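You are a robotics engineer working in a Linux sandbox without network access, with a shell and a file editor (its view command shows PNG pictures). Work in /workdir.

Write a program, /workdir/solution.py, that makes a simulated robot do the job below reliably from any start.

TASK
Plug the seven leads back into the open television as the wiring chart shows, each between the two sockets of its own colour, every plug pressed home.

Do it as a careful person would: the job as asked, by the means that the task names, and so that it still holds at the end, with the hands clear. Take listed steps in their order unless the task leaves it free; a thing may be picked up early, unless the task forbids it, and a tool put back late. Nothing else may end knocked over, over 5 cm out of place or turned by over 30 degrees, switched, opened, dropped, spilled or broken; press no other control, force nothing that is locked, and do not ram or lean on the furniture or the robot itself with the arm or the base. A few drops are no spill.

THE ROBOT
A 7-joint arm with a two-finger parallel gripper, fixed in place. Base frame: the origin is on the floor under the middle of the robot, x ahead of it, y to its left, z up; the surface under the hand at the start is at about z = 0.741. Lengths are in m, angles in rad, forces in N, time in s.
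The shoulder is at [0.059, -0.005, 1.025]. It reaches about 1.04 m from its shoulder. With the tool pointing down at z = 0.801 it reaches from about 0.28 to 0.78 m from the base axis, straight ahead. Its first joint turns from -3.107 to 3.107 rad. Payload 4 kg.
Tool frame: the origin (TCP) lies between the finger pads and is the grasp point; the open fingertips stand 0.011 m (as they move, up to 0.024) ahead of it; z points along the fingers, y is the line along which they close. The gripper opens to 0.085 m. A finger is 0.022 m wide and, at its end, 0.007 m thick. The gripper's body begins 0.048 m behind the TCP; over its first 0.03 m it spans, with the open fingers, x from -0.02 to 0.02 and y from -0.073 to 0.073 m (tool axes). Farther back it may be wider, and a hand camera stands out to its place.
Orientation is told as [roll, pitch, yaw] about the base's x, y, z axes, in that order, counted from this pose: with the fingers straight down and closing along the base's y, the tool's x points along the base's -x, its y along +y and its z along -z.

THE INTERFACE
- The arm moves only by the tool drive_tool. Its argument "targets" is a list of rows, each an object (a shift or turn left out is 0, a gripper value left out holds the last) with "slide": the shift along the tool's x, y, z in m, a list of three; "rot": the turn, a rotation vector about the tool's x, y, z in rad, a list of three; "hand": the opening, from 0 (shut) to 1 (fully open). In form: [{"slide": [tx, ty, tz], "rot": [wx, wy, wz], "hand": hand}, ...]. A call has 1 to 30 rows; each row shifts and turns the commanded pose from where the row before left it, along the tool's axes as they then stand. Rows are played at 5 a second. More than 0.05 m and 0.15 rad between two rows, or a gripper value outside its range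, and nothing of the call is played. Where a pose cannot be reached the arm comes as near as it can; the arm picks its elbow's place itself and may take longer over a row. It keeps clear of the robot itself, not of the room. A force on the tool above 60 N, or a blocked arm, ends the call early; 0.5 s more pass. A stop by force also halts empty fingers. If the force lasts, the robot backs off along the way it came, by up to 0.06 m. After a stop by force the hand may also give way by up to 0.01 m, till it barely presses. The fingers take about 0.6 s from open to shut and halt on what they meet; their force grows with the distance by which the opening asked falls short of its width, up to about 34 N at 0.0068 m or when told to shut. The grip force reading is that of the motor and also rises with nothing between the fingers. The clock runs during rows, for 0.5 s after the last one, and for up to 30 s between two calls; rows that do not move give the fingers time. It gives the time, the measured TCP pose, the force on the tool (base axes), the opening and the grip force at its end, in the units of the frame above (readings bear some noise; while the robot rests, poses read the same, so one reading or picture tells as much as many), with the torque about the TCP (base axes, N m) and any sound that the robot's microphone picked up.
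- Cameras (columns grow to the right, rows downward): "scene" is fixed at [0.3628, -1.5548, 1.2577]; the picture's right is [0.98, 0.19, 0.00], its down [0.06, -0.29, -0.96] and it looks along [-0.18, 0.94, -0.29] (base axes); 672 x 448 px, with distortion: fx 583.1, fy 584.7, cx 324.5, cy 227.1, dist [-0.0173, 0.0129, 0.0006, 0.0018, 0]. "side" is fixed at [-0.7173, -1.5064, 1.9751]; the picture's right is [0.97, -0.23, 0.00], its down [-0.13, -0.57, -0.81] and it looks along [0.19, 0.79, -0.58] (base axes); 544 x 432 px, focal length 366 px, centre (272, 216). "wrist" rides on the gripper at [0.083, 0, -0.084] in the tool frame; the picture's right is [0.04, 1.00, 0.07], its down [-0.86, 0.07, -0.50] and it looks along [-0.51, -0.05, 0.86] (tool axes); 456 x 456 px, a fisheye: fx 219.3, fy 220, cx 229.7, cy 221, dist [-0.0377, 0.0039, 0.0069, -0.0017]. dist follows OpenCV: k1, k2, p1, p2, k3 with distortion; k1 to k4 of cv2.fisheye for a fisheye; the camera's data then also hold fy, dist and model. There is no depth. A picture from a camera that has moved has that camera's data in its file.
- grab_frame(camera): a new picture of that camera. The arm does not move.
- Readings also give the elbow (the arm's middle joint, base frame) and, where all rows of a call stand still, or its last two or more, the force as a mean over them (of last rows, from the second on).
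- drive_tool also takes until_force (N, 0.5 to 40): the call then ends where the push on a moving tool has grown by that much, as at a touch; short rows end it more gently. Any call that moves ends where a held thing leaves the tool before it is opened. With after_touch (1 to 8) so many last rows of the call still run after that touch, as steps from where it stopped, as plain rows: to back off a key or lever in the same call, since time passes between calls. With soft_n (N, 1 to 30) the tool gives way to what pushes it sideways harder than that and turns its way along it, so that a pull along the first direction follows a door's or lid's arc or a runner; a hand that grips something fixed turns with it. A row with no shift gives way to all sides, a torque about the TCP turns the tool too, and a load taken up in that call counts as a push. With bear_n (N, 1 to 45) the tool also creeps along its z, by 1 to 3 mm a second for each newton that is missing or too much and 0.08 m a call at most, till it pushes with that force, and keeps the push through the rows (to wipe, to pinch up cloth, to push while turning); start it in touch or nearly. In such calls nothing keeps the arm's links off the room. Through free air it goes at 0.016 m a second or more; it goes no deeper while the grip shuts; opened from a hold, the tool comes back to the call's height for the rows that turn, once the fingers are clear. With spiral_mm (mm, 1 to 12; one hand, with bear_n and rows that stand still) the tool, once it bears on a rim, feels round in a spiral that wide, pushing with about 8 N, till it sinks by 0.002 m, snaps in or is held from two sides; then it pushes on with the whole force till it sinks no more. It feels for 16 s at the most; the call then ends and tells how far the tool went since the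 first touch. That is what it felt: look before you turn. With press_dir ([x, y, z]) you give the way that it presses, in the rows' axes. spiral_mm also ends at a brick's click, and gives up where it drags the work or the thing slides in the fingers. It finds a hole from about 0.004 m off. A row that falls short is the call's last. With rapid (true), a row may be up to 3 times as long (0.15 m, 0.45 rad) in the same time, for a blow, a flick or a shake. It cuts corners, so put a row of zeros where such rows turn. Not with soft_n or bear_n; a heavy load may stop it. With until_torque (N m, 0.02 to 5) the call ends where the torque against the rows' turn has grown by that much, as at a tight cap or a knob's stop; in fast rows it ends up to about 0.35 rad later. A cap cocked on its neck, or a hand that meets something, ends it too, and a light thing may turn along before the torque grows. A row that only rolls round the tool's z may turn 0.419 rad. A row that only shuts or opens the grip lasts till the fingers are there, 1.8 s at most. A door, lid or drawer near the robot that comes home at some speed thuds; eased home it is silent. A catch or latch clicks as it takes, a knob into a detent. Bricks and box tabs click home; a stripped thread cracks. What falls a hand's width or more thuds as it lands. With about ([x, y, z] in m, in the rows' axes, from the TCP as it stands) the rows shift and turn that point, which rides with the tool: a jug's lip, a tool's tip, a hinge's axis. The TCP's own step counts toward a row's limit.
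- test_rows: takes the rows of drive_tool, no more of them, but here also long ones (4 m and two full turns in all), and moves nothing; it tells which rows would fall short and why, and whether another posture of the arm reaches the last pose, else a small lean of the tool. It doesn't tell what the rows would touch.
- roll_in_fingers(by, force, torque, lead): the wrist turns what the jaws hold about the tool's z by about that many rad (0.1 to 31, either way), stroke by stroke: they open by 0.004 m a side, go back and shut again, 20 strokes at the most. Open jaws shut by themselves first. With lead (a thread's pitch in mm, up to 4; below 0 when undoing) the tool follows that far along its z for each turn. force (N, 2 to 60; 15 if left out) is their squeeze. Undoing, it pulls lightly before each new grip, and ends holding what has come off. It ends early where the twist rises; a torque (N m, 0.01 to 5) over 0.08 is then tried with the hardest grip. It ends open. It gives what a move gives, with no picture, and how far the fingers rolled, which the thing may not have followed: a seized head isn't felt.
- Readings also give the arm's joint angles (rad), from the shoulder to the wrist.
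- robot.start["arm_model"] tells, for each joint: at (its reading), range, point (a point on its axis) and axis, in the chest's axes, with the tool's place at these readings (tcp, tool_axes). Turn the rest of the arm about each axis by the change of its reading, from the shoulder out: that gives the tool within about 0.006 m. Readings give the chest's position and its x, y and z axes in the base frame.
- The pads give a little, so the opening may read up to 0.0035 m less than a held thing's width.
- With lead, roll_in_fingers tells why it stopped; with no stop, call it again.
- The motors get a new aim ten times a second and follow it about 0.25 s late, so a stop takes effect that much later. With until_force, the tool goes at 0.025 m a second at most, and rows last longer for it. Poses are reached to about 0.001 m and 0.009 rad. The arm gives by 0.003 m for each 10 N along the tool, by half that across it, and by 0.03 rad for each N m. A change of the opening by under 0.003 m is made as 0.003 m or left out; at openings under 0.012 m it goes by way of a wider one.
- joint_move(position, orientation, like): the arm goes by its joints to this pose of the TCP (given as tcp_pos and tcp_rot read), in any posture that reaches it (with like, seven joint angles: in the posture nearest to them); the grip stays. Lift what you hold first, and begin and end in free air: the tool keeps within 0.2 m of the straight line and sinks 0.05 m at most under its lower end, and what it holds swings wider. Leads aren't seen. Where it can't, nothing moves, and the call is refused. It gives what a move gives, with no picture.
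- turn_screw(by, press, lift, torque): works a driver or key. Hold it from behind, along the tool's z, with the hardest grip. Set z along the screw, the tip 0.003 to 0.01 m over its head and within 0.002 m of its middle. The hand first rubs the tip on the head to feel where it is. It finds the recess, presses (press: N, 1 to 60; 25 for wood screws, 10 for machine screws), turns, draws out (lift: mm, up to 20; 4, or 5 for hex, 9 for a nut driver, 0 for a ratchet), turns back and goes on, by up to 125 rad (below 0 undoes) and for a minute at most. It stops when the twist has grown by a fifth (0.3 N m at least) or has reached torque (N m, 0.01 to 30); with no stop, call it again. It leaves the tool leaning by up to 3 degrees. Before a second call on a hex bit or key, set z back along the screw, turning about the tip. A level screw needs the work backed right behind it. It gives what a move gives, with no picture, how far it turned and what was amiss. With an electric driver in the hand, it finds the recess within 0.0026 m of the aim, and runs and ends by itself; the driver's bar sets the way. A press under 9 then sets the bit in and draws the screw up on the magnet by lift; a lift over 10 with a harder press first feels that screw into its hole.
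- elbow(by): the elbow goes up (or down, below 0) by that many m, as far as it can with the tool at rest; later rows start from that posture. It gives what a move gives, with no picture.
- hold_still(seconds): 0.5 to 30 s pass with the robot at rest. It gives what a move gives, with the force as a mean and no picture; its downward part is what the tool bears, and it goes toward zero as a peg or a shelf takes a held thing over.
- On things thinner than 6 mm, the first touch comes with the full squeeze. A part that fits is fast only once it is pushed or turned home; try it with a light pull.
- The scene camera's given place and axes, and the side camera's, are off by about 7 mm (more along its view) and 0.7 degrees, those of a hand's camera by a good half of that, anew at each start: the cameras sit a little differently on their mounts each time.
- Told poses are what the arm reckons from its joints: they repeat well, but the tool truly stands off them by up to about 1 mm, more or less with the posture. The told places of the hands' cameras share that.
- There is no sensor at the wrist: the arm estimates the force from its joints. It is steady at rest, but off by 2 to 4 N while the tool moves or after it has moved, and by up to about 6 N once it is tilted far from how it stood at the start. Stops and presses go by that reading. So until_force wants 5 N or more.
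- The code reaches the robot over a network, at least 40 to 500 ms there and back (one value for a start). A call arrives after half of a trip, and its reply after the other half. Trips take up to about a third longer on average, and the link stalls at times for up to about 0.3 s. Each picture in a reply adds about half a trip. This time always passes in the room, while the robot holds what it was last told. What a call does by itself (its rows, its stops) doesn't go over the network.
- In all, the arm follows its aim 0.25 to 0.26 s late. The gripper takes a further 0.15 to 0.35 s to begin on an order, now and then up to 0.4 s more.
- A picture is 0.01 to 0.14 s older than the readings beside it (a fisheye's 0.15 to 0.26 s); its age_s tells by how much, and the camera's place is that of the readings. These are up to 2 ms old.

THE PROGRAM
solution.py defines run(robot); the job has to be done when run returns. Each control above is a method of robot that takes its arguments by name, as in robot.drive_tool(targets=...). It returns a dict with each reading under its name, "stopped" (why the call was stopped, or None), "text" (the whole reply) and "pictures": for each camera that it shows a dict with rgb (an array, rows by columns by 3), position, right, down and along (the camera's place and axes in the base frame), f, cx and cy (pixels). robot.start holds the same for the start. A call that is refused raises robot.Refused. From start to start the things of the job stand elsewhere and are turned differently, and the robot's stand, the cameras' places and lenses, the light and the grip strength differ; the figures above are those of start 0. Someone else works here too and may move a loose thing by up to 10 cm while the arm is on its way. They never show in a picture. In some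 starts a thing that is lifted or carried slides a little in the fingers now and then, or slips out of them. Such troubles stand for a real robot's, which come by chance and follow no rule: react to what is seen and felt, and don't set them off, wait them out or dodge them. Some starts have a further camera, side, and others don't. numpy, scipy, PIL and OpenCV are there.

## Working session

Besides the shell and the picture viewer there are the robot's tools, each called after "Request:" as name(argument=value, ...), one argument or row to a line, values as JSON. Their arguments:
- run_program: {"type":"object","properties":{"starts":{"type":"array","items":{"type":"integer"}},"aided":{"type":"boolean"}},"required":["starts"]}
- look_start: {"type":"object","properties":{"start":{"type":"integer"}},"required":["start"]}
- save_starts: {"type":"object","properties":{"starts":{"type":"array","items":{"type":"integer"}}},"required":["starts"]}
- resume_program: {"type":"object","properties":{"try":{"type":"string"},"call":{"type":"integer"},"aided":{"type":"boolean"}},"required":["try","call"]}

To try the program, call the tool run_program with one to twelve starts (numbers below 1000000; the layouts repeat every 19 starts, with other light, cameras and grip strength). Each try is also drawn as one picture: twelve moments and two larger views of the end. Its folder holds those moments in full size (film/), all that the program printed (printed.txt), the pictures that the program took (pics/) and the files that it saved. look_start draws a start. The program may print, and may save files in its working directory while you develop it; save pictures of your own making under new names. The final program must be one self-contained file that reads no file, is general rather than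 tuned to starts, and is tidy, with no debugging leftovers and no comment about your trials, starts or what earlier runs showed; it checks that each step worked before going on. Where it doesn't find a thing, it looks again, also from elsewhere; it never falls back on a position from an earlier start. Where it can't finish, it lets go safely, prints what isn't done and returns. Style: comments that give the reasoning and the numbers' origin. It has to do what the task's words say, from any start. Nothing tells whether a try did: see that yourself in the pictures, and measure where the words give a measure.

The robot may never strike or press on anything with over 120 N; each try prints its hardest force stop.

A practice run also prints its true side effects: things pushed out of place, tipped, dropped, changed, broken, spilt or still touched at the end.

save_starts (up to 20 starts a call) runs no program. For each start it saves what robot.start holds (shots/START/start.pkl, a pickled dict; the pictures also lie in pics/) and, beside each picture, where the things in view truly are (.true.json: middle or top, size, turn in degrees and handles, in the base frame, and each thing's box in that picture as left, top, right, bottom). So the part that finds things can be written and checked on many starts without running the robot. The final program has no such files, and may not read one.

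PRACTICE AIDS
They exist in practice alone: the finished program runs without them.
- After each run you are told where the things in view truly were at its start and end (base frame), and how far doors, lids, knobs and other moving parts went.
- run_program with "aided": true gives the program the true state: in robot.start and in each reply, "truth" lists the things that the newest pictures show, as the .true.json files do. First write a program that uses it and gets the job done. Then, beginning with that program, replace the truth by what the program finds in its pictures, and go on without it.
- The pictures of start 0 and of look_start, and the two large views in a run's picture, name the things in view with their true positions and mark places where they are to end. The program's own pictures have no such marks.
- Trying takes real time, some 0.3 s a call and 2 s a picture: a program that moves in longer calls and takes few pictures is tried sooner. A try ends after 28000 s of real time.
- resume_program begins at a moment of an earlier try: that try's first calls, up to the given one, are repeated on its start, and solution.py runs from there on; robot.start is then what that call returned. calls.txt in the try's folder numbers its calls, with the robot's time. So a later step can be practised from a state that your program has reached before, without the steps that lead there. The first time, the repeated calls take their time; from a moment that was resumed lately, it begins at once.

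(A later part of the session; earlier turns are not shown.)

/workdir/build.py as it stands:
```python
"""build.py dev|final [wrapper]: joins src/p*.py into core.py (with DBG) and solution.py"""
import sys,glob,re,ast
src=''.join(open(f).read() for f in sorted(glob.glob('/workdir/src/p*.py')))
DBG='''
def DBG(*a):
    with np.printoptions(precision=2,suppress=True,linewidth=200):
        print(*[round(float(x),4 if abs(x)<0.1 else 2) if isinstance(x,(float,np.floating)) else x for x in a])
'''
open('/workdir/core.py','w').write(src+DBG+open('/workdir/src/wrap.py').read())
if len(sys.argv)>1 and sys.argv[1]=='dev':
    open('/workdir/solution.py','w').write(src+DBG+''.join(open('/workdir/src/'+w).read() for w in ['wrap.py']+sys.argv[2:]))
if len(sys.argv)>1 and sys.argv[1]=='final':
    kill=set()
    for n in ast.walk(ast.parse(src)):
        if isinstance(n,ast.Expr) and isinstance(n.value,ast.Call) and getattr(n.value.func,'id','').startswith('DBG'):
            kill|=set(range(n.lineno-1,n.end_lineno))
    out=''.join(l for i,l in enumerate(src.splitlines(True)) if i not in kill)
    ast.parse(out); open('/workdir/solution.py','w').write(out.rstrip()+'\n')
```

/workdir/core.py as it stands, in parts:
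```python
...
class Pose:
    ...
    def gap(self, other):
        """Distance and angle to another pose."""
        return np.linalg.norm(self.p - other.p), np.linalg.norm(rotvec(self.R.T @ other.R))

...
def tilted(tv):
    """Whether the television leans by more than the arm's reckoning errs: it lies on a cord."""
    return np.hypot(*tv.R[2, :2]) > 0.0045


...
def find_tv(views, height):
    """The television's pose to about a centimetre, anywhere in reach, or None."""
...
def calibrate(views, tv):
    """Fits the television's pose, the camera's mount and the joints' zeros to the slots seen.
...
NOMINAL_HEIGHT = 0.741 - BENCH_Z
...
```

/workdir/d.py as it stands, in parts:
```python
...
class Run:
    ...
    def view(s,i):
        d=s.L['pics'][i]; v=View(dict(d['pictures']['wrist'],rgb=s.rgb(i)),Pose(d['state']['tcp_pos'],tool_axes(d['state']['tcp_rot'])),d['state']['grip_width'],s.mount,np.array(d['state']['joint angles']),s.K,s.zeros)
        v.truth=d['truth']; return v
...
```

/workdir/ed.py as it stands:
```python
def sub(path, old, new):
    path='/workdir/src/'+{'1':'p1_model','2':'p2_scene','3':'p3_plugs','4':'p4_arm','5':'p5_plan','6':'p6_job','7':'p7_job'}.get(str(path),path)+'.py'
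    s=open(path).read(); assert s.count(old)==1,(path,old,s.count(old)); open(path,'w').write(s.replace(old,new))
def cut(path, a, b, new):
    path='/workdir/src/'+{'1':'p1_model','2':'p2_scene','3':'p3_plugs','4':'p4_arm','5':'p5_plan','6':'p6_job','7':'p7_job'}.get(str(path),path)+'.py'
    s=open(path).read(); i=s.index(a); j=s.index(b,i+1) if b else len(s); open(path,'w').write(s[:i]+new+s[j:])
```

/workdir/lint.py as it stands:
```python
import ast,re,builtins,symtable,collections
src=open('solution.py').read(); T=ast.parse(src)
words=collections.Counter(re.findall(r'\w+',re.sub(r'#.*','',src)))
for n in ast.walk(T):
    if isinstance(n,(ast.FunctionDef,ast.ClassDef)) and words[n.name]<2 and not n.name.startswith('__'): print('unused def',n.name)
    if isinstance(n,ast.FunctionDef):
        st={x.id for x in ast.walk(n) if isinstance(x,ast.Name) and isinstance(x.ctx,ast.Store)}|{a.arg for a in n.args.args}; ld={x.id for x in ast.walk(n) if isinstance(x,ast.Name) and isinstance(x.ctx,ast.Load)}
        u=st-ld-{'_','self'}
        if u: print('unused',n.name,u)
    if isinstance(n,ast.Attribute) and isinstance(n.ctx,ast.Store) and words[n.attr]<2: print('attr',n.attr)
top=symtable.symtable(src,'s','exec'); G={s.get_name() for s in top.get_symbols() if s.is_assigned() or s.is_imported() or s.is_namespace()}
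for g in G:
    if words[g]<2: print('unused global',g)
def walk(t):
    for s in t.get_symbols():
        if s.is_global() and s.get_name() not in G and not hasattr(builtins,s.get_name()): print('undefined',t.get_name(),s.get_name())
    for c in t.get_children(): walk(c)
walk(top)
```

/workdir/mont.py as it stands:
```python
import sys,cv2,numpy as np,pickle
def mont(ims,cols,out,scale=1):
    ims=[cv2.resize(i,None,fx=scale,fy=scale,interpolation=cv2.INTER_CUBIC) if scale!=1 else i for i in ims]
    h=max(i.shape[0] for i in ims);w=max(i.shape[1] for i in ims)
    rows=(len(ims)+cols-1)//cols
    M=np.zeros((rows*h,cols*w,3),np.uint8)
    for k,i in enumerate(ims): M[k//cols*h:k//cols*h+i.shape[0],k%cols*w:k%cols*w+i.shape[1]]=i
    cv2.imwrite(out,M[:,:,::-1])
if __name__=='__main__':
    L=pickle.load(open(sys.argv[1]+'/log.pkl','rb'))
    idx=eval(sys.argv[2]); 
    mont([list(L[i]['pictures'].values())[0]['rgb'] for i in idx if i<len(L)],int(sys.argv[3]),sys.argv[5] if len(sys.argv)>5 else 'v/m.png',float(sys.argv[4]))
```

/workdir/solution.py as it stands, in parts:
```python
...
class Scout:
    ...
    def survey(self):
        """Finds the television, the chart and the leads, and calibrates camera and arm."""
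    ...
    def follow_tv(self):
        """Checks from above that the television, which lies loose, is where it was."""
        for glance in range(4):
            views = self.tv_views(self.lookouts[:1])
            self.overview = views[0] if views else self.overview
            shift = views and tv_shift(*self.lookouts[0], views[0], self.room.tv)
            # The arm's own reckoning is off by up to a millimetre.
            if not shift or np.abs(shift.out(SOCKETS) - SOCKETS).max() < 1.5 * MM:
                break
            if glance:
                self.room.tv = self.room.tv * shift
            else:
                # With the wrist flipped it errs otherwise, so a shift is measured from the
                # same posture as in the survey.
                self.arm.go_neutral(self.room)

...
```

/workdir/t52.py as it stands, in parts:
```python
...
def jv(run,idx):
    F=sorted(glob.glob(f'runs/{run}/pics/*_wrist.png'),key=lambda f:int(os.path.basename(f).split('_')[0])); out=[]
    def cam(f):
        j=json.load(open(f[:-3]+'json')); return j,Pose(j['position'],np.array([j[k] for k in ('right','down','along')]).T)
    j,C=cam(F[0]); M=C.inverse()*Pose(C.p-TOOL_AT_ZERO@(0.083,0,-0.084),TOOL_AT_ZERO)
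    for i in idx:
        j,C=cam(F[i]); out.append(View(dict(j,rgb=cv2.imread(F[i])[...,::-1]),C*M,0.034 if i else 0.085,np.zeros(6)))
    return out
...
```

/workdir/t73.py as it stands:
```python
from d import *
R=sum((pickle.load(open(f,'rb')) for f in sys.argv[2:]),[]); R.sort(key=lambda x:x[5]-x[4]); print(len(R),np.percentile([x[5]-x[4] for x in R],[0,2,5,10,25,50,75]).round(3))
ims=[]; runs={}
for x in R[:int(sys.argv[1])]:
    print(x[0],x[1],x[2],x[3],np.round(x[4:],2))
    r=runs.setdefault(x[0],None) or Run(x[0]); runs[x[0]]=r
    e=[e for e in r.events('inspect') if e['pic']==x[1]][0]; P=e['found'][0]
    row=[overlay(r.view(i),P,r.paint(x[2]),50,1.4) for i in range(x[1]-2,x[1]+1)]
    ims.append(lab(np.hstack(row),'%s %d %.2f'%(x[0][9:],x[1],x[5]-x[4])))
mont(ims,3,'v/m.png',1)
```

```bash
cd /workdir; export OMP_NUM_THREADS=1 OPENBLAS_NUM_THREADS=1; pgrep -af 't71' ; ls -la v/flip2.pkl; cat v/flip2.txt | tail -3; python3 build.py; python3 build.py final; python3 lint.py; awk 'length>100' solution.py; grep -c DBG solution.py; diff -r src src_v10 | grep -c '^[<>]'; sed -n '/def survey/,/def bench_views/p' solution.py; sed -n '/^def calibrate/,/^def hues/p' solution.py
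```

```text
-rw-r--r-- 1 agent agent 53330 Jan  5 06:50 v/flip2.pkl
unused def run
unused global run
        """Places hand and camera, given how far the camera's mount and the joints' zeros are off."""
0
97
    def survey(self):
        """Finds the television, the chart and the leads, and calibrates camera and arm."""
        arm = self.arm
        far = [View(arm.robot.start['pictures']['wrist'], arm)]
        high = NOMINAL_HEIGHT + 0.28        # 5 cm over the chart, wherever that stands
        arm.grip(0.034)
        for x, y in ((0.4, -0.08), (0.4, -0.2), (0.4, 0.04), (0.32, -0.08), (0.5, -0.08),
                     (0.36, 0.25), (0.36, -0.4), (0.4, -0.12)):
            arm.follow([arm.pose.shifted(max(high - arm.pose.p[2], 0) * UP)])
            pose = Pose((x, y, high), tool_axes((0, 0.2, np.pi)))
            if not arm.move_joints(pose, NEUTRAL):
                arm.follow([pose])
            far.append(arm.look())
            tv = find_tv(far[-4:], NOMINAL_HEIGHT)
            near = tv and self.views_all_round(tv)
            fit = near and calibrate(near, tv)
            if fit:
                break
        else:
            raise Setback('the television and its sockets are not to be made out')
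        tv = fit[0]
        wiring, bench = socket_colours(near, tv), bench_tint(near, tv)
        self.room = Room(tv, find_chart(far + near, tv, wiring) or self.room.chart)
        # With the chart's place known, the arm can safely swing into other postures as well.
        tv, arm.mount, arm.zeros = calibrate(near + self.views_by_posture(near[0].tool), tv) or fit
        self.room = Room(tv, self.room.chart)
        tints = {name: colour for name, (_, colour) in wiring.items()}
        self.leads = [Lead(name, pair, Paint(name, tints, bench))
                      for name, (pair, _) in wiring.items()]
        self.leads.sort(key=lambda lead: SOCKET_TURNS[lead.sockets].sum())
        self.lookouts, self.overview = [(view, tv) for view in near], near[0]
        for view in near:
            view.locate(arm.mount, arm.zeros)
            view.blank_chart(self.room.chart)
        self.search(near)

    def views_all_round(self, tv):
        """Pictures of the sockets with the wrist turned and tilted every way."""
        # Until the chart is found, it is taken to stand right behind the television.
        self.room = Room(tv, tv * Pose((0.15, 0, BENCH_Z), turn((0, -CHART_SLOPE, 0))))
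        poses = [viewpoint(tv.out((0, y, 0)), distance, azimuth(tv.p) + quarters * np.pi / 2, pitch)
                 for y, distance, quarters, pitch in (
                     (0, 0.33, 2, 0.3), (-0.1, 0.27, 3, 0.4), (0.1, 0.27, 3, -0.1),
                     (0.1, 0.27, 2, 0.6), (-0.1, 0.27, 2, 0.6),
                     (-0.1, 0.27, 1, -0.1), (0.1, 0.27, 1, 0.4))]
        return [self.arm.look() for pose in poses
                if self.arm.get_ready([self.room.raised(pose)], self.room)]

    def views_by_posture(self, pose):
        """Pictures from one pose in the most unlike postures: the elbow swung to either side (but
        kept well over the shoulder) and the wrist flipped or not.
        """
        arm, room, used, views = self.arm, self.room, [NEUTRAL], []
        postures = [q for margin, q in arm.postures_for([pose], room)
                    if margin > 0.15 and abs(q[1]) < 1.1]
        for _ in postures[:4]:
            used.append(max(postures, key=lambda q: -np.cos(q - used).sum(1).max()))
            if arm.take_posture(used[-1:], room) and arm.follow([pose]):
                views.append(arm.look())
        return views

    def bench_views(self, variant):
def calibrate(views, tv):
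    """Fits the television's pose, the camera's mount and the joints' zeros to the slots seen.

    The told camera is several millimetres off, a slot forgives half of one. Views with wrist and
    elbow turned different ways tell the unknowns apart. Returns (tv, mount, zeros), or None.
    """
    def place(x):
        # The first joint's zero only turns the whole scene, and the last one's the mount.
        for view in views:
            view.locate(x[6:12], np.pad(x[12:], 1))
        return tv.nudged(x[:6])

    def misfit(x):
        slots = place(x).out(SOCKETS)
        errors = [view.project(slots[[k for k, _ in seen]]) - [pixel for _, pixel in seen]
                  for view, seen in zip(views, sightings) if seen]
        # What the views cannot tell stays as told: 3 mrad in a joint counts as 0.3 pixels.
        return np.concatenate([np.concatenate(errors).ravel(), 10 * x[6:12], 100 * x[12:]])

    # The fit begins at the height and turn at which the most slots are seen.
    x = max((np.pad([0, 0, rise, 0, 0, yaw], (0, 11))
             for rise in RISES for yaw in (0, -0.025, 0.025)),
            key=lambda x: sum(len(sight_slots(view, place(x), 24 * MM, 0.7)) for view in views))
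    for reach, tolerance in ((24, 3), (12, 1.5), (6, 0.5), (3, 0.25)):      # mm and pixels
        sightings = [sight_slots(view, place(x), reach * MM) for view in views]
        if sum(len(seen) >= 3 for seen in sightings) < 4:
            return None
        fit = least_squares(misfit, x, loss='cauchy', f_scale=tolerance, x_scale=MM)
        x = fit.x
    # A wrong fit can suit a few views well. The right one finds half of all slots, and several
    # in every view but perhaps one.
    counts = sorted(len(sight_slots(view, place(x), 2 * MM)) for view in views)
    sound = np.median(np.abs(fit.fun)) < 0.4 and counts[1] >= 5 and np.mean(counts) >= 7
    return (place(x), x[6:12], np.pad(x[12:], 1)) if sound else None


def hues(tints):
```

```bash
cd /workdir; export OMP_NUM_THREADS=1 OPENBLAS_NUM_THREADS=1; python3 t73.py 9 v/flip2.pkl; cat > t76.py <<'E'
"""First calibration from the rough pose, with zeros, on all logged surveys."""
from d import *
from t52 import jv
import core
core.DBG=lambda *a:None
out=[]
for d in sorted(glob.glob('runs/02[07]_start*')+glob.glob('runs/03[035]_start*'))[int(sys.argv[1])::2]:
    if not os.path.exists(d+'/log.pkl'): continue
    r=Run(d[5:])
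    if r.ev[0]['pic']!=7: continue
    tv=find_tv(jv(d[5:],range(2)),NOMINAL_HEIGHT); t=time.time(); fit=tv and calibrate([r.view(i) for i in range(1,8)],tv)
    out.append('%s:%s'%(d[14:],fit and '%.1f/%.1f/%.3f%s/%.0fs'%(fit[0].gap(r.tv)[0]*1e3,np.abs(fit[2]).max()*1e3,np.hypot(*fit[0].R[2,:2]),'' if tilted(fit[0])==tilted(r.tv) else '!',time.time()-t)))
print(' '.join(out))
E
(timeout 550 python3 t76.py 0 > v/c0.txt 2>&1 &); timeout 550 python3 t76.py 1; sleep 15; cat v/c0.txt
```

```text
505 [-0.009  0.021  0.045  0.081  0.129  0.166  0.237]
027_start39 65 red 3 [ 0.32  0.31  0.45  0.37 37.2 ]
027_start118 345 brown 3 [ 0.42  0.41  0.3   0.31 -2.4 ]
027_start118 358 brown 3 [ 0.44  0.45  0.46  0.37 37.7 ]
030_start73 30 green 3 [ 0.35  0.36  0.07  0.14 -9.1 ]
027_start114 87 red 2 [ 0.49  0.51 -0.03 -0.04  8.1 ]
027_start118 394 brown 3 [ 0.4   0.42  0.47  0.34 51.5 ]
027_start118 380 brown 3 [ 0.47  0.49  0.43  0.29 34.2 ]
027_start118 366 brown 3 [0.48 0.5  0.2  0.04 5.1 ]
030_start73 48 green 3 [ 0.39  0.4   0.21  0.03 11.9 ]
28:0.9/1.2/0.001/4s 30:1.1/1.6/0.002/4s 38:0.2/0.5/0.002/4s 42:0.6/1.2/0.007/4s 106:0.9/2.5/0.004/4s 113:1.5/3.0/0.004/4s 115:0.6/1.1/0.002/4s 117:1.1/1.2/0.001/4s 39:0.2/0.4/0.002/4s 61:0.9/1.3/0.008/4s 70:0.9/1.2/0.001/4s 74:0.8/1.7/0.002/4s 80:0.7/1.2/0.009/4s 99:0.9/2.0/0.008/4s 126:0.6/0.5/0.001/4s 112:0.6/0.8/0.002/4s 120:0.3/1.3/0.000/4s 138:2.4/5.7/0.003!/4s 142:1.3/1.7/0.002/4s 144:1.5/2.4/0.001/4s
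27:0.8/1.0/0.001/4s 29:0.8/1.1/0.003/4s 32:1.0/1.9/0.001/4s 36:0.5/1.0/0.004/4s 43:1.3/1.8/0.004/4s 100:0.6/1.4/0.003/4s 107:0.8/1.2/0.002/4s 112:0.9/1.3/0.002/4s 114:0.2/0.6/0.001/4s 116:0.7/1.3/0.002/4s 118:1.4/2.7/0.005!/4s 118:1.3/3.3/0.007!/4s 55:1.2/1.8/0.003/4s 67:0.2/0.4/0.002/4s 76:0.9/2.3/0.001/4s 93:0.8/1.3/0.002/4s 120:0.5/1.0/0.002/4s 118:1.8/3.5/0.007!/4s 131:0.5/1.0/0.002/4s 139:0.3/0.9/0.002/4s 143:0.3/0.6/0.002/4s 146:0.9/1.4/0.003/4s
```

View /workdir/v/m.png

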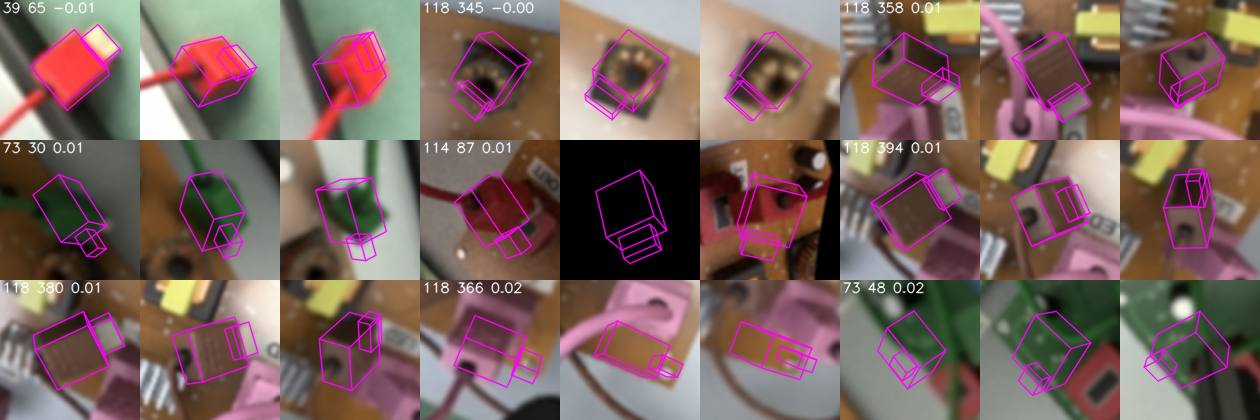

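```bash
cd /workdir; export OMP_NUM_THREADS=1 OPENBLAS_NUM_THREADS=1; python3 - <<'E'
from ed import *
sub(2,'''"""Places hand and camera, given how far the camera's mount and the joints' zeros are off."""''','''"""Places hand and camera, given how far the mount and the joints' zeros are off."""''')
sub(6,'''                # With the wrist flipped it errs otherwise, so a shift is measured from the
                # same posture as in the survey.
''','''                # That error varies with the posture, so a shift is measured in the survey's.
''')
E
python3 build.py; python3 build.py final; python3 lint.py; awk 'length>100' solution.py; grep -c DBG solution.py; python3 -c "import solution"; rm -rf src_v11; cp -r src src_v11; cp solution.py v/solution_036.py
```

```text
unused def run
unused global run
0
```

Request:
run_program(
  starts=[147,148,149,150,151,152,153,154,155,156,157,158],
)

```text
start 147: the program ran to its end; ended at 2146 s after 1150 calls; force stops 0; side effects: none; picture: runs/036_start147/film.png
truly, at the start (base frame, m): brown lead middle [0.558, 0.301, 0.746]; brown plug middle [0.433, 0.287, 0.75], turned -83.0 degrees; brown plug middle [0.683, 0.315, 0.748], turned -84.0 degrees; pink lead middle [0.576, 0.388, 0.745]; pink plug middle [0.452, 0.382, 0.748], turned -87.0 degrees; pink plug middle [0.7, 0.396, 0.748], turned -87.0 degrees; red lead middle [0.488, 0.307, 0.745]; red plug middle [0.359, 0.276, 0.748], turned -76.0 degrees; red plug middle [0.617, 0.341, 0.748], turned -76.0 degrees; blue lead middle [0.601, -0.384, 0.745]; blue plug middle [0.481, -0.436, 0.748], turned -66.0 degrees; blue plug middle [0.72, -0.329, 0.748], turned -66.0 degrees; green lead middle [0.526, 0.446, 0.745]; green plug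 middle [0.393, 0.453, 0.748], turned -92.0 degrees; green plug middle [0.66, 0.442, 0.748], turned -92.0 degrees; yellow lead middle [0.557, -0.242, 0.745]
truly, at the end (base frame, m): brown lead middle [0.503, 0.205, 0.813]; brown plug middle [0.439, 0.211, 0.788], turned 91.0 degrees; brown plug middle [0.525, 0.171, 0.788], turned 91.0 degrees; pink lead middle [0.607, 0.149, 0.846]; pink plug middle [0.649, 0.105, 0.788], turned -90.0 degrees; pink plug middle [0.587, 0.171, 0.788], turned -92.0 degrees; red lead middle [0.561, 0.007, 0.84]; red plug middle [0.567, -0.029, 0.789], turned -90.0 degrees; red plug middle [0.567, 0.081, 0.788], turned -88.0 degrees; blue lead middle [0.633, -0.036, 0.853]; blue plug middle [0.649, 0.01, 0.788], turned -92.0 degrees; blue plug middle [0.595, -0.081, 0.788], turned 92.0 degrees; green lead middle [0.487, 0.041, 0.829]; green plug middle [0.439, 0.054, 0.789], turned 87.0 degrees; green plug middle [0.512, -0.029, 0.788], turned -91.0 degrees; yellow lead middle [0.452, -0.07, 0.837]
brown lead: its plug slipped in the fingers
brown lead: the fingers missed it
brown lead: the fingers missed it
All seven leads are plugged in.

start 148: the program ran to its end; ended at 2153 s after 1031 calls; force stops 0; side effects: none; picture: runs/036_start148/film.png
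truly, at the start (base frame, m): brown lead middle [0.488, 0.18, 0.744]; brown plug middle [0.362, 0.181, 0.746], turned -91.0 degrees; brown plug middle [0.614, 0.184, 0.748], turned -89.0 degrees; pink lead middle [0.558, 0.268, 0.743]; pink plug middle [0.434, 0.266, 0.746], turned -88.0 degrees; pink plug middle [0.683, 0.272, 0.746], turned -88.0 degrees; red lead middle [0.552, 0.184, 0.743]; red plug middle [0.419, 0.198, 0.746], turned -96.0 degrees; red plug middle [0.685, 0.171, 0.746], turned -96.0 degrees; blue lead middle [0.605, -0.472, 0.743]; blue plug middle [0.474, -0.481, 0.746], turned -85.0 degrees; green lead middle [0.641, 0.303, 0.743]; green plug middle [0.518, 0.357, 0.746], turned -114.0 degrees; green plug middle [0.763, 0.25, 0.746], turned -115.0 degrees; yellow lead middle [0.549, -0.351, 0.743]; yellow plug middle [0.423, -0.359, 0.746], turned -86.0 degrees
truly, at the end (base frame, m): brown lead middle [0.503, 0.07, 0.819]; brown plug middle [0.515, 0.045, 0.786], turned 83.0 degrees; brown plug middle [0.436, 0.098, 0.786], turned 83.0 degrees; pink lead middle [0.598, 0.011, 0.845]; pink plug middle [0.628, -0.04, 0.786], turned -98.0 degrees; pink plug middle [0.577, 0.036, 0.786], turned -99.0 degrees; red lead middle [0.524, -0.083, 0.834]; red plug middle [0.527, -0.159, 0.786], turned 79.0 degrees; red plug middle [0.543, -0.051, 0.786], turned -97.0 degrees; blue lead middle [0.564, -0.179, 0.85]; blue plug middle [0.613, -0.134, 0.786], turned -99.0 degrees; blue plug middle [0.547, -0.214, 0.786], turned -99.0 degrees; green lead middle [0.449, -0.1, 0.8]; green plug middle [0.412, -0.057, 0.786], turned 82.0 degrees; green plug middle [0.472, -0.151, 0.786], turned -102.0 degrees; yellow lead middle [0.438, -0.146, 0.833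]
green lead: its plug sits badly in the fingers
All seven leads are plugged in.

start 149: the program ran to its end; ended at 2215 s after 995 calls; force stops 0; side effects: none; picture: runs/036_start149/film.png
truly, at the start (base frame, m): brown lead middle [0.432, 0.095, 0.735]; brown plug middle [0.31, 0.126, 0.738], turned -104.0 degrees; brown plug middle [0.554, 0.067, 0.738], turned -104.0 degrees; pink lead middle [0.41, 0.167, 0.735]; pink plug middle [0.286, 0.172, 0.738], turned -92.0 degrees; pink plug middle [0.534, 0.162, 0.738], turned -94.0 degrees; red lead middle [0.512, 0.162, 0.737]; red plug middle [0.393, 0.217, 0.738], turned -124.0 degrees; red plug middle [0.641, 0.133, 0.738], turned -98.0 degrees; blue lead middle [0.371, -0.55, 0.735]; blue plug middle [0.25, -0.5, 0.74], turned -112.0 degrees; blue plug middle [0.493, -0.599, 0.738], turned -113.0 degrees; green lead middle [0.494, 0.24, 0.735]; green plug middle [0.36, 0.244, 0.738], turned -91.0 degrees; green plug middle [0.628, 0.239, 0.738], turned -91.0 degrees; yellow lead middle [0.316, -0.433, 0.735]
truly, at the end (base frame, m): brown lead middle [0.312, -0.001, 0.839]; brown plug middle [0.28, 0.036, 0.778], turned -95.0 degrees; brown plug middle [0.362, -0.011, 0.778], turned -93.0 degrees; pink lead middle [0.451, -0.026, 0.822]; pink plug middle [0.424, -0.015, 0.778], turned 85.0 degrees; pink plug middle [0.481, -0.087, 0.778], turned -95.0 degrees; red lead middle [0.374, -0.141, 0.829]; red plug middle [0.397, -0.104, 0.778], turned 86.0 degrees; red plug middle [0.388, -0.213, 0.779], turned -95.0 degrees; blue lead middle [0.431, -0.227, 0.841]; blue plug middle [0.473, -0.182, 0.778], turned -94.0 degrees; blue plug middle [0.412, -0.267, 0.778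], turned -94.0 degrees; green lead middle [0.283, -0.163, 0.84]; green plug middle [0.267, -0.12, 0.778], turned 88.0 degrees; green plug middle [0.333, -0.209, 0.778], turned -96.0 degrees; yellow lead middle [0.298, -0.209, 0.831]
All seven leads are plugged in.

start 150: the program ran to its end; ended at 2744 s after 1386 calls; force stops 0; side effects: none; picture: runs/036_start150/film.png
truly, at the start (base frame, m): brown lead middle [0.58, 0.085, 0.748]; brown plug middle [0.464, 0.134, 0.75], turned -114.0 degrees; brown plug middle [0.696, 0.038, 0.75], turned -115.0 degrees; pink lead middle [0.6, 0.18, 0.749]; pink plug middle [0.477, 0.171, 0.75], turned -92.0 degrees; pink plug middle [0.716, 0.219, 0.751], turned -64.0 degrees; red lead middle [0.649, 0.175, 0.747]; red plug middle [0.521, 0.214, 0.75], turned -106.0 degrees; red plug middle [0.777, 0.139, 0.75], turned -105.0 degrees; blue lead middle [0.413, -0.548, 0.747]; blue plug middle [0.288, -0.51, 0.75], turned -106.0 degrees; blue plug middle [0.539, -0.584, 0.75], turned -106.0 degrees; green lead middle [0.535, 0.28, 0.747]; green plug middle [0.401, 0.278, 0.75], turned -88.0 degrees; green plug middle [0.668, 0.286, 0.75], turned -88.0 degrees; yellow lead middle [0.507, -0.411, 0.748]
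truly, at the end (base frame, m): brown lead middle [0.449, 0.045, 0.854]; brown plug middle [0.421, 0.079, 0.791], turned -105.0 degrees; brown plug middle [0.495, 0.019, 0.791], turned -105.0 degrees; pink lead middle [0.579, -0.02, 0.842]; pink plug middle [0.599, -0.076, 0.791], turned -103.0 degrees; pink plug middle [0.555, 0.005, 0.791], turned -105.0 degrees; red lead middle [0.511, -0.135, 0.832]; red plug middle [0.487, -0.185, 0.791], turned 74.0 degrees; red plug middle [0.514, -0.078, 0.791], turned -102.0 degrees; blue lead middle [0.528, -0.209, 0.852]; blue plug middle [0.576, -0.168, 0.791], turned -103.0 degrees; blue plug middle [0.502, -0.242, 0.791], turned -102.0 degrees; green lead middle [0.4, -0.153, 0.82]; green plug middle [0.383, -0.074, 0.791], turned -104.0 degrees; green plug middle [0.434, -0.172, 0.791], turned -107.0 degrees; yellow lead middle [0.4, -0.163, 0.835]
green lead: its plug did not snap in
All seven leads are plugged in.

start 151: the program ran to its end; ended at 2346 s after 1262 calls; force stops 0; side effects: none; picture: runs/036_start151/film.png
truly, at the start (base frame, m): brown lead middle [0.541, 0.15, 0.752]; brown plug middle [0.416, 0.146, 0.755], turned -85.0 degrees; brown plug middle [0.667, 0.147, 0.755], turned -95.0 degrees; pink lead middle [0.453, 0.161, 0.753]; pink plug middle [0.329, 0.161, 0.755], turned -88.0 degrees; pink plug middle [0.577, 0.162, 0.757], turned -89.0 degrees; red lead middle [0.597, 0.178, 0.752]; red plug middle [0.464, 0.171, 0.755], turned -86.0 degrees; red plug middle [0.731, 0.182, 0.755], turned -89.0 degrees; blue lead middle [0.493, -0.497, 0.753]; blue plug middle [0.362, -0.499, 0.755], turned -88.0 degrees; blue plug middle [0.624, -0.498, 0.758], turned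 -92.0 degrees; green lead middle [0.622, 0.283, 0.752]; green plug middle [0.489, 0.291, 0.755], turned -93.0 degrees; green plug middle [0.756, 0.278, 0.755], turned -93.0 degrees; yellow lead middle [0.562, -0.366, 0.753]
truly, at the end (base frame, m): brown lead middle [0.411, 0.034, 0.844]; brown plug middle [0.392, 0.07, 0.795], turned 88.0 degrees; brown plug middle [0.476, 0.026, 0.796], turned -91.0 degrees; pink lead middle [0.562, 0.002, 0.849]; pink plug middle [0.597, -0.048, 0.796], turned -92.0 degrees; pink plug middle [0.538, 0.023, 0.796], turned -94.0 degrees; red lead middle [0.493, -0.103, 0.847]; red plug middle [0.508, -0.176, 0.796], turned 86.0 degrees; red plug middle [0.513, -0.067, 0.796], turned -92.0 degrees; blue lead middle [0.551, -0.19, 0.858]; blue plug middle [0.592, -0.143, 0.796], turned -93.0 degrees; blue plug middle [0.533, -0.23, 0.796], turned -92.0 degrees; green lead middle [0.412, -0.138, 0.858]; green plug middle [0.384, -0.087, 0.796], turned 90.0 degrees; green plug middle [0.453, -0.174, 0.796], turned -91.0 degrees; yellow lead middle [0.408, -0.191, 0.859]
green lead: its plug did not snap in
All seven leads are plugged in.

start 152: the program ran to its end; ended at 1779 s after 893 calls; force stops 0; side effects: none; picture: runs/036_start152/film.png
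truly, at the start (base frame, m): brown lead middle [0.448, 0.144, 0.738]; brown plug middle [0.325, 0.174, 0.741], turned -104.0 degrees; brown plug middle [0.57, 0.115, 0.741], turned -104.0 degrees; pink lead middle [0.473, 0.243, 0.738]; pink plug middle [0.352, 0.271, 0.741], turned -102.0 degrees; pink plug middle [0.594, 0.218, 0.741], turned -102.0 degrees; red lead middle [0.562, 0.161, 0.738]; red plug middle [0.439, 0.211, 0.741], turned -112.0 degrees; red plug middle [0.687, 0.113, 0.741], turned -112.0 degrees; blue lead middle [0.329, -0.496, 0.738]; blue plug middle [0.202, -0.464, 0.741], turned -104.0 degrees; blue plug middle [0.456, -0.526, 0.741], turned -104.0 degrees; green lead middle [0.505, 0.305, 0.738]; green plug middle [0.376, 0.341, 0.741], turned -105.0 degrees; green plug middle [0.635, 0.272, 0.741], turned -105.0 degrees; yellow lead middle [0.431, -0.425, 0.738]
truly, at the end (base frame, m): brown lead middle [0.385, 0.044, 0.845]; brown plug middle [0.352, 0.075, 0.782], turned -98.0 degrees; brown plug middle [0.434, 0.024, 0.781], turned -97.0 degrees; pink lead middle [0.51, -0.002, 0.831]; pink plug middle [0.548, -0.056, 0.781], turned 82.0 degrees; pink plug middle [0.495, 0.017, 0.781], turned -97.0 degrees; red lead middle [0.437, -0.112, 0.834]; red plug middle [0.452, -0.179, 0.781], turned 81.0 degrees; red plug middle [0.464, -0.07, 0.781], turned -96.0 degrees; blue lead middle [0.494, -0.198, 0.843]; blue plug middle [0.537, -0.151, 0.781], turned -96.0 degrees; blue plug middle [0.473, -0.234, 0.781], turned -95.0 degrees; green lead middle [0.377, -0.097, 0.827]; green plug middle [0.334, -0.082, 0.782], turned 82.0 degrees; green plug middle [0.397, -0.172, 0.782], turned -97.0 degrees; yellow lead middle [0.363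, -0.167, 0.827]
All seven leads are plugged in.

start 153: the program ran to its end; ended at 2021 s after 937 calls; force stops 0; side effects: none; picture: runs/036_start153/film.png
truly, at the start (base frame, m): brown lead middle [0.528, 0.06, 0.741]; brown plug middle [0.403, 0.08, 0.744], turned -99.0 degrees; brown plug middle [0.652, 0.042, 0.744], turned -99.0 degrees; pink lead middle [0.602, 0.135, 0.741]; pink plug middle [0.482, 0.165, 0.744], turned -104.0 degrees; pink plug middle [0.723, 0.107, 0.744], turned -104.0 degrees; red lead middle [0.65, 0.076, 0.741]; red plug middle [0.526, 0.126, 0.744], turned -111.0 degrees; red plug middle [0.775, 0.029, 0.744], turned -111.0 degrees; blue lead middle [0.414, -0.548, 0.741]; blue plug middle [0.284, -0.565, 0.744], turned -85.0 degrees; blue plug middle [0.543, -0.527, 0.744], turned -82.0 degrees; green lead middle [0.654, 0.182, 0.741]; green plug middle [0.526, 0.221, 0.744], turned -106.0 degrees; green plug middle [0.783, 0.146, 0.744], turned -106.0 degrees; yellow lead middle [0.457, -0.48, 0.741]
truly, at the end (base frame, m): brown lead middle [0.484, -0.043, 0.835]; brown plug middle [0.471, -0.005, 0.784], turned 77.0 degrees; brown plug middle [0.545, -0.064, 0.784], turned -102.0 degrees; pink lead middle [0.631, -0.131, 0.845]; pink plug middle [0.65, -0.158, 0.784], turned 75.0 degrees; pink plug middle [0.605, -0.078, 0.784], turned 74.0 degrees; red lead middle [0.562, -0.205, 0.836]; red plug middle [0.539, -0.268, 0.784], turned -102.0 degrees; red plug middle [0.565, -0.161, 0.784], turned 76.0 degrees; blue lead middle [0.621, -0.297, 0.816]; blue plug middle [0.628, -0.25, 0.784], turned -105.0 degrees; blue plug middle [0.554, -0.325, 0.784], turned -105.0 degrees;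 green lead middle [0.439, -0.201, 0.837]; green plug middle [0.434, -0.158, 0.784], turned 78.0 degrees; green plug middle [0.486, -0.256, 0.784], turned -105.0 degrees; yellow lead middle [0.436, -0.292, 0.844]
All seven leads are plugged in.

start 154: the program ran to its end; ended at 2349 s after 1181 calls; force stops 0; side effects: none; picture: runs/036_start154/film.png
truly, at the start (base frame, m): brown lead middle [0.42, 0.221, 0.75]; brown plug middle [0.297, 0.193, 0.753], turned -77.0 degrees; brown plug middle [0.542, 0.251, 0.753], turned -77.0 degrees; pink lead middle [0.387, 0.296, 0.75]; pink plug middle [0.264, 0.28, 0.753], turned -82.0 degrees; pink plug middle [0.51, 0.314, 0.753], turned -82.0 degrees; red lead middle [0.49, 0.29, 0.75]; red plug middle [0.362, 0.254, 0.753], turned -74.0 degrees; red plug middle [0.618, 0.328, 0.753], turned -74.0 degrees; blue lead middle [0.639, -0.435, 0.75]; blue plug middle [0.525, -0.501, 0.753], turned -59.0 degrees; blue plug middle [0.751, -0.368, 0.753], turned -59.0 degrees; green lead middle [0.534, 0.352, 0.75]; green plug middle [0.401, 0.364, 0.753], turned -95.0 degrees; green plug middle [0.668, 0.342, 0.753], turned -95.0 degrees; yellow lead middle [0.626, -0.28, 0.75]
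truly, at the end (base frame, m): brown lead middle [0.387, 0.108, 0.857]; brown plug middle [0.345, 0.125, 0.793], turned -75.0 degrees; brown plug middle [0.439, 0.111, 0.793], turned -74.0 degrees; pink lead middle [0.527, 0.117, 0.846]; pink plug middle [0.577, 0.081, 0.794], turned -74.0 degrees; pink plug middle [0.498, 0.128, 0.793], turned -75.0 degrees; red lead middle [0.494, -0.017, 0.843]; red plug middle [0.534, -0.07, 0.793], turned -72.0 degrees; red plug middle [0.504, 0.036, 0.793], turned -74.0 degrees; blue lead middle [0.603, -0.049, 0.85]; blue plug middle [0.603, -0.01, 0.793], turned -75.0 degrees; blue plug middle [0.576, -0.112, 0.794], turned -76.0 degrees; green lead middle [0.42, -0.067, 0.855]; green plug middle [0.389, -0.025, 0.793], turned 109.0 degrees; green plug middle [0.482, -0.085, 0.794], turned -76.0 degrees; yellow lead middle [0.444, -0.117, 0.856]
red lead: its plug slipped in the fingers
red lead: its socket is not to be felt
All seven leads are plugged in.

start 155: the program ran to its end; ended at 1841 s after 995 calls; force stops 0; side effects: none; picture: runs/036_start155/film.png
truly, at the start (base frame, m): brown lead middle [0.477, 0.346, 0.739]; brown plug middle [0.364, 0.29, 0.742], turned -63.0 degrees; brown plug middle [0.589, 0.403, 0.741], turned -63.0 degrees; pink lead middle [0.377, 0.382, 0.739]; pink plug middle [0.258, 0.345, 0.741], turned -72.0 degrees; pink plug middle [0.495, 0.421, 0.741], turned -72.0 degrees; red lead middle [0.422, 0.315, 0.738]; red plug middle [0.29, 0.3, 0.741], turned -83.0 degrees; red plug middle [0.555, 0.332, 0.741], turned -83.0 degrees; blue lead middle [0.661, -0.258, 0.738]; blue plug middle [0.53, -0.245, 0.741], turned -95.0 degrees; blue plug middle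 [0.791, -0.268, 0.741], turned -95.0 degrees; green lead middle [0.343, 0.471, 0.738]; green plug middle [0.216, 0.429, 0.741], turned -71.0 degrees; green plug middle [0.469, 0.516, 0.741], turned -71.0 degrees; yellow lead middle [0.522, -0.218, 0.739]
truly, at the end (base frame, m): brown lead middle [0.338, 0.166, 0.83]; brown plug middle [0.308, 0.195, 0.781], turned 107.0 degrees; brown plug middle [0.402, 0.18, 0.782], turned -74.0 degrees; pink lead middle [0.516, 0.177, 0.842]; pink plug middle [0.462, 0.197, 0.782], turned -75.0 degrees; pink plug middle [0.54, 0.149, 0.782], turned 108.0 degrees; red lead middle [0.499, 0.055, 0.822]; red plug middle [0.497, -0.002, 0.782], turned 104.0 degrees; red plug middle [0.467, 0.105, 0.782], turned -73.0 degrees; blue lead middle [0.578, -0.008, 0.818]; blue plug middle [0.566, 0.057, 0.782], turned -75.0 degrees; blue plug middle [0.538, -0.044, 0.782], turned -72.0 degrees; green lead middle [0.394, 0.044, 0.823]; green plug middle [0.352, 0.043, 0.782], turned 103.0 degrees; green plug middle [0.444, -0.016, 0.782], turned -76.0 degrees; yellow lead middle [0.412, -0.024, 0.825]
All seven leads are plugged in.

start 156: the program ran to its end; ended at 2597 s after 1415 calls; force stops 0; side effects: none; picture: runs/036_start156/film.png
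truly, at the start (base frame, m): brown lead middle [0.581, -0.021, 0.745]; brown plug middle [0.486, 0.059, 0.747], turned -127.0 degrees; brown plug middle [0.68, -0.098, 0.746], turned -129.0 degrees; pink lead middle [0.578, 0.134, 0.743]; pink plug middle [0.455, 0.148, 0.746], turned -96.0 degrees; pink plug middle [0.702, 0.123, 0.746], turned -96.0 degrees; red lead middle [0.514, 0.101, 0.743]; red plug middle [0.388, 0.143, 0.746], turned -108.0 degrees; red plug middle [0.642, 0.062, 0.746], turned -108.0 degrees; blue lead middle [0.39, -0.598, 0.743]; blue plug middle [0.26, -0.611, 0.746], turned -84.0 degrees; blue plug middle [0.52, -0.583, 0.746], turned -84.0 degrees; green lead middle [0.555, 0.193, 0.743]; green plug middle [0.422, 0.213, 0.746], turned -98.0 degrees; green plug middle [0.687, 0.177, 0.746], turned -98.0 degrees; yellow lead middle [0.53, -0.498, 0.743]
truly, at the end (base frame, m): brown lead middle [0.481, -0.034, 0.841]; brown plug middle [0.432, -0.001, 0.786], turned -102.0 degrees; brown plug middle [0.507, -0.061, 0.787], turned -103.0 degrees; pink lead middle [0.615, -0.112, 0.838]; pink plug middle [0.568, -0.074, 0.786], turned -101.0 degrees; pink plug middle [0.613, -0.154, 0.786], turned 80.0 degrees; red lead middle [0.505, -0.223, 0.849]; red plug middle [0.528, -0.158, 0.786], turned -105.0 degrees; red plug middle [0.503, -0.264, 0.787], turned -105.0 degrees; blue lead middle [0.542, -0.289, 0.846]; blue plug middle [0.591, -0.246, 0.786], turned -103.0 degrees; blue plug middle [0.519, -0.321, 0.786], turned -101.0 degrees; green lead middle [0.407, -0.197, 0.846]; green plug middle [0.397, -0.155, 0.786], turned 80.0 degrees; green plug middle [0.449, -0.252, 0.786], turned -103.0 degrees; yellow lead middle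 [0.402, -0.29, 0.835]
brown lead: its plug did not snap in
brown lead: its socket is not to be felt
brown lead: the fingers missed it
brown lead: its plug went out of sight
All seven leads are plugged in.

start 157: the program ran to its end; ended at 1921 s after 950 calls; force stops 0; side effects: none; picture: runs/036_start157/film.png
truly, at the start (base frame, m): brown lead middle [0.568, 0.212, 0.747]; brown plug middle [0.446, 0.245, 0.752], turned -105.0 degrees; brown plug middle [0.689, 0.178, 0.749], turned -106.0 degrees; pink lead middle [0.6, 0.36, 0.747]; pink plug middle [0.479, 0.334, 0.749], turned -77.0 degrees; pink plug middle [0.721, 0.388, 0.749], turned -77.0 degrees; red lead middle [0.488, 0.251, 0.746]; red plug middle [0.354, 0.26, 0.749], turned -93.0 degrees; red plug middle [0.621, 0.245, 0.749], turned -93.0 degrees; blue lead middle [0.558, -0.439, 0.746]; blue plug middle [0.431, -0.473, 0.749], turned -74.0 degrees; blue plug middle [0.683, -0.403, 0.749], turned -74.0 degrees; green lead middle [0.505, 0.386, 0.746]; green plug middle [0.372, 0.376, 0.749], turned -85.0 degrees; green plug middle [0.638, 0.399, 0.749], turned -85.0 degrees; yellow lead middle [0.545, -0.324, 0.747]
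truly, at the end (base frame, m): brown lead middle [0.474, 0.164, 0.824]; brown plug middle [0.41, 0.18, 0.79], turned 85.0 degrees; brown plug middle [0.49, 0.131, 0.79], turned 84.0 degrees; pink lead middle [0.579, 0.075, 0.851]; pink plug middle [0.605, 0.049, 0.79], turned 83.0 degrees; pink plug middle [0.552, 0.123, 0.79], turned 81.0 degrees; red lead middle [0.491, -0.011, 0.845]; red plug middle [0.508, -0.073, 0.79], turned 81.0 degrees; red plug middle [0.521, 0.036, 0.79], turned -97.0 degrees; blue lead middle [0.554, -0.11, 0.835]; blue plug middle [0.594, -0.046, 0.79], turned 85.0 degrees; blue plug middle [0.529, -0.128, 0.79], turned -95.0 degrees; green lead middle [0.435, 0.009, 0.835]; green plug middle [0.391, 0.024, 0.79], turned 81.0 degrees; green plug middle [0.453, -0.066, 0.79], turned -97.0 degrees; yellow lead middle [0.419, -0.062, 0.834]
pink lead: the pads did not close flat on its plug
All seven leads are plugged in.

start 158: the program ran to its end; ended at 4678 s after 2376 calls; force stops 0; side effects: none; picture: runs/036_start158/film.png
truly, at the start (base frame, m): brown lead middle [0.458, 0.172, 0.752]; brown plug middle [0.334, 0.194, 0.755], turned -100.0 degrees; brown plug middle [0.582, 0.152, 0.755], turned -100.0 degrees; pink lead middle [0.544, 0.243, 0.753]; pink plug middle [0.429, 0.29, 0.755], turned -112.0 degrees; pink plug middle [0.659, 0.197, 0.755], turned -112.0 degrees; red lead middle [0.574, 0.212, 0.752]; red plug middle [0.443, 0.189, 0.755], turned -79.0 degrees; red plug middle [0.705, 0.238, 0.755], turned -79.0 degrees; blue lead middle [0.365, -0.505, 0.752]; blue plug middle [0.241, -0.463, 0.755], turned -108.0 degrees; blue plug middle [0.49, -0.545, 0.755], turned -108.0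 degrees; green lead middle [0.474, 0.297, 0.752]; green plug middle [0.342, 0.319, 0.755], turned -99.0 degrees; green plug middle [0.607, 0.277, 0.755], turned -99.0 degrees; yellow lead middle [0.433, -0.36, 0.752]
truly, at the end (base frame, m): brown lead middle [0.375, 0.075, 0.847]; brown plug middle [0.361, 0.109, 0.796], turned 79.0 degrees; brown plug middle [0.437, 0.052, 0.795], turned -100.0 degrees; pink lead middle [0.524, 0.021, 0.844]; pink plug middle [0.546, -0.038, 0.795], turned 76.0 degrees; pink plug middle [0.498, 0.04, 0.796], turned -101.0 degrees; red lead middle [0.558, 0.221, 0.752]; blue lead middle [0.516, -0.175, 0.826]; blue plug middle [0.456, -0.209, 0.795], turned 77.0 degrees; blue plug middle [0.527, -0.131, 0.795], turned 77.0 degrees; green lead middle [0.373, -0.064, 0.837]; green plug middle [0.33, -0.046, 0.796], turned 76.0 degrees; green plug middle [0.385, -0.141, 0.796], turned -102.0 degrees; yellow lead middle [0.354, -0.133, 0.838]; yellow plug middle [0.314, -0.124, 0.795], turned 76.0 degrees; yellow plug middle [0.374, -0.196, 0.796], turned -102.0 degrees
red lead: it is not to be seen
red lead: it is not to be seen
red lead: it is not to be seen
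red lead: it is not to be seen
red lead: it is not to be seen
red lead: it is not to be seen
red lead: it is not to be seen
red lead: it is not to be seen
red lead: it is not to be seen
pink lead: the fingers missed it
brown lead: the fingers missed it
red lead: it is not to be seen
red lead: it is not to be seen
red lead: it is not to be seen
red lead: it is not to be seen
red lead: it is not to be seen
red lead: it is not to be seen
red lead: it is not to be seen
red lead: it is not to be seen
red lead: its plug is not where it was expected
red lead: it is not to be seen
red lead: it is not to be seen
red lead: it is not to be seen
red lead: it is not to be seen
red lead: it is not to be seen
red lead: it is not to be seen
red lead: it is not to be seen
red lead: it is not to be seen
red lead: it is not to be seen
Not plugged in at both ends: red
```

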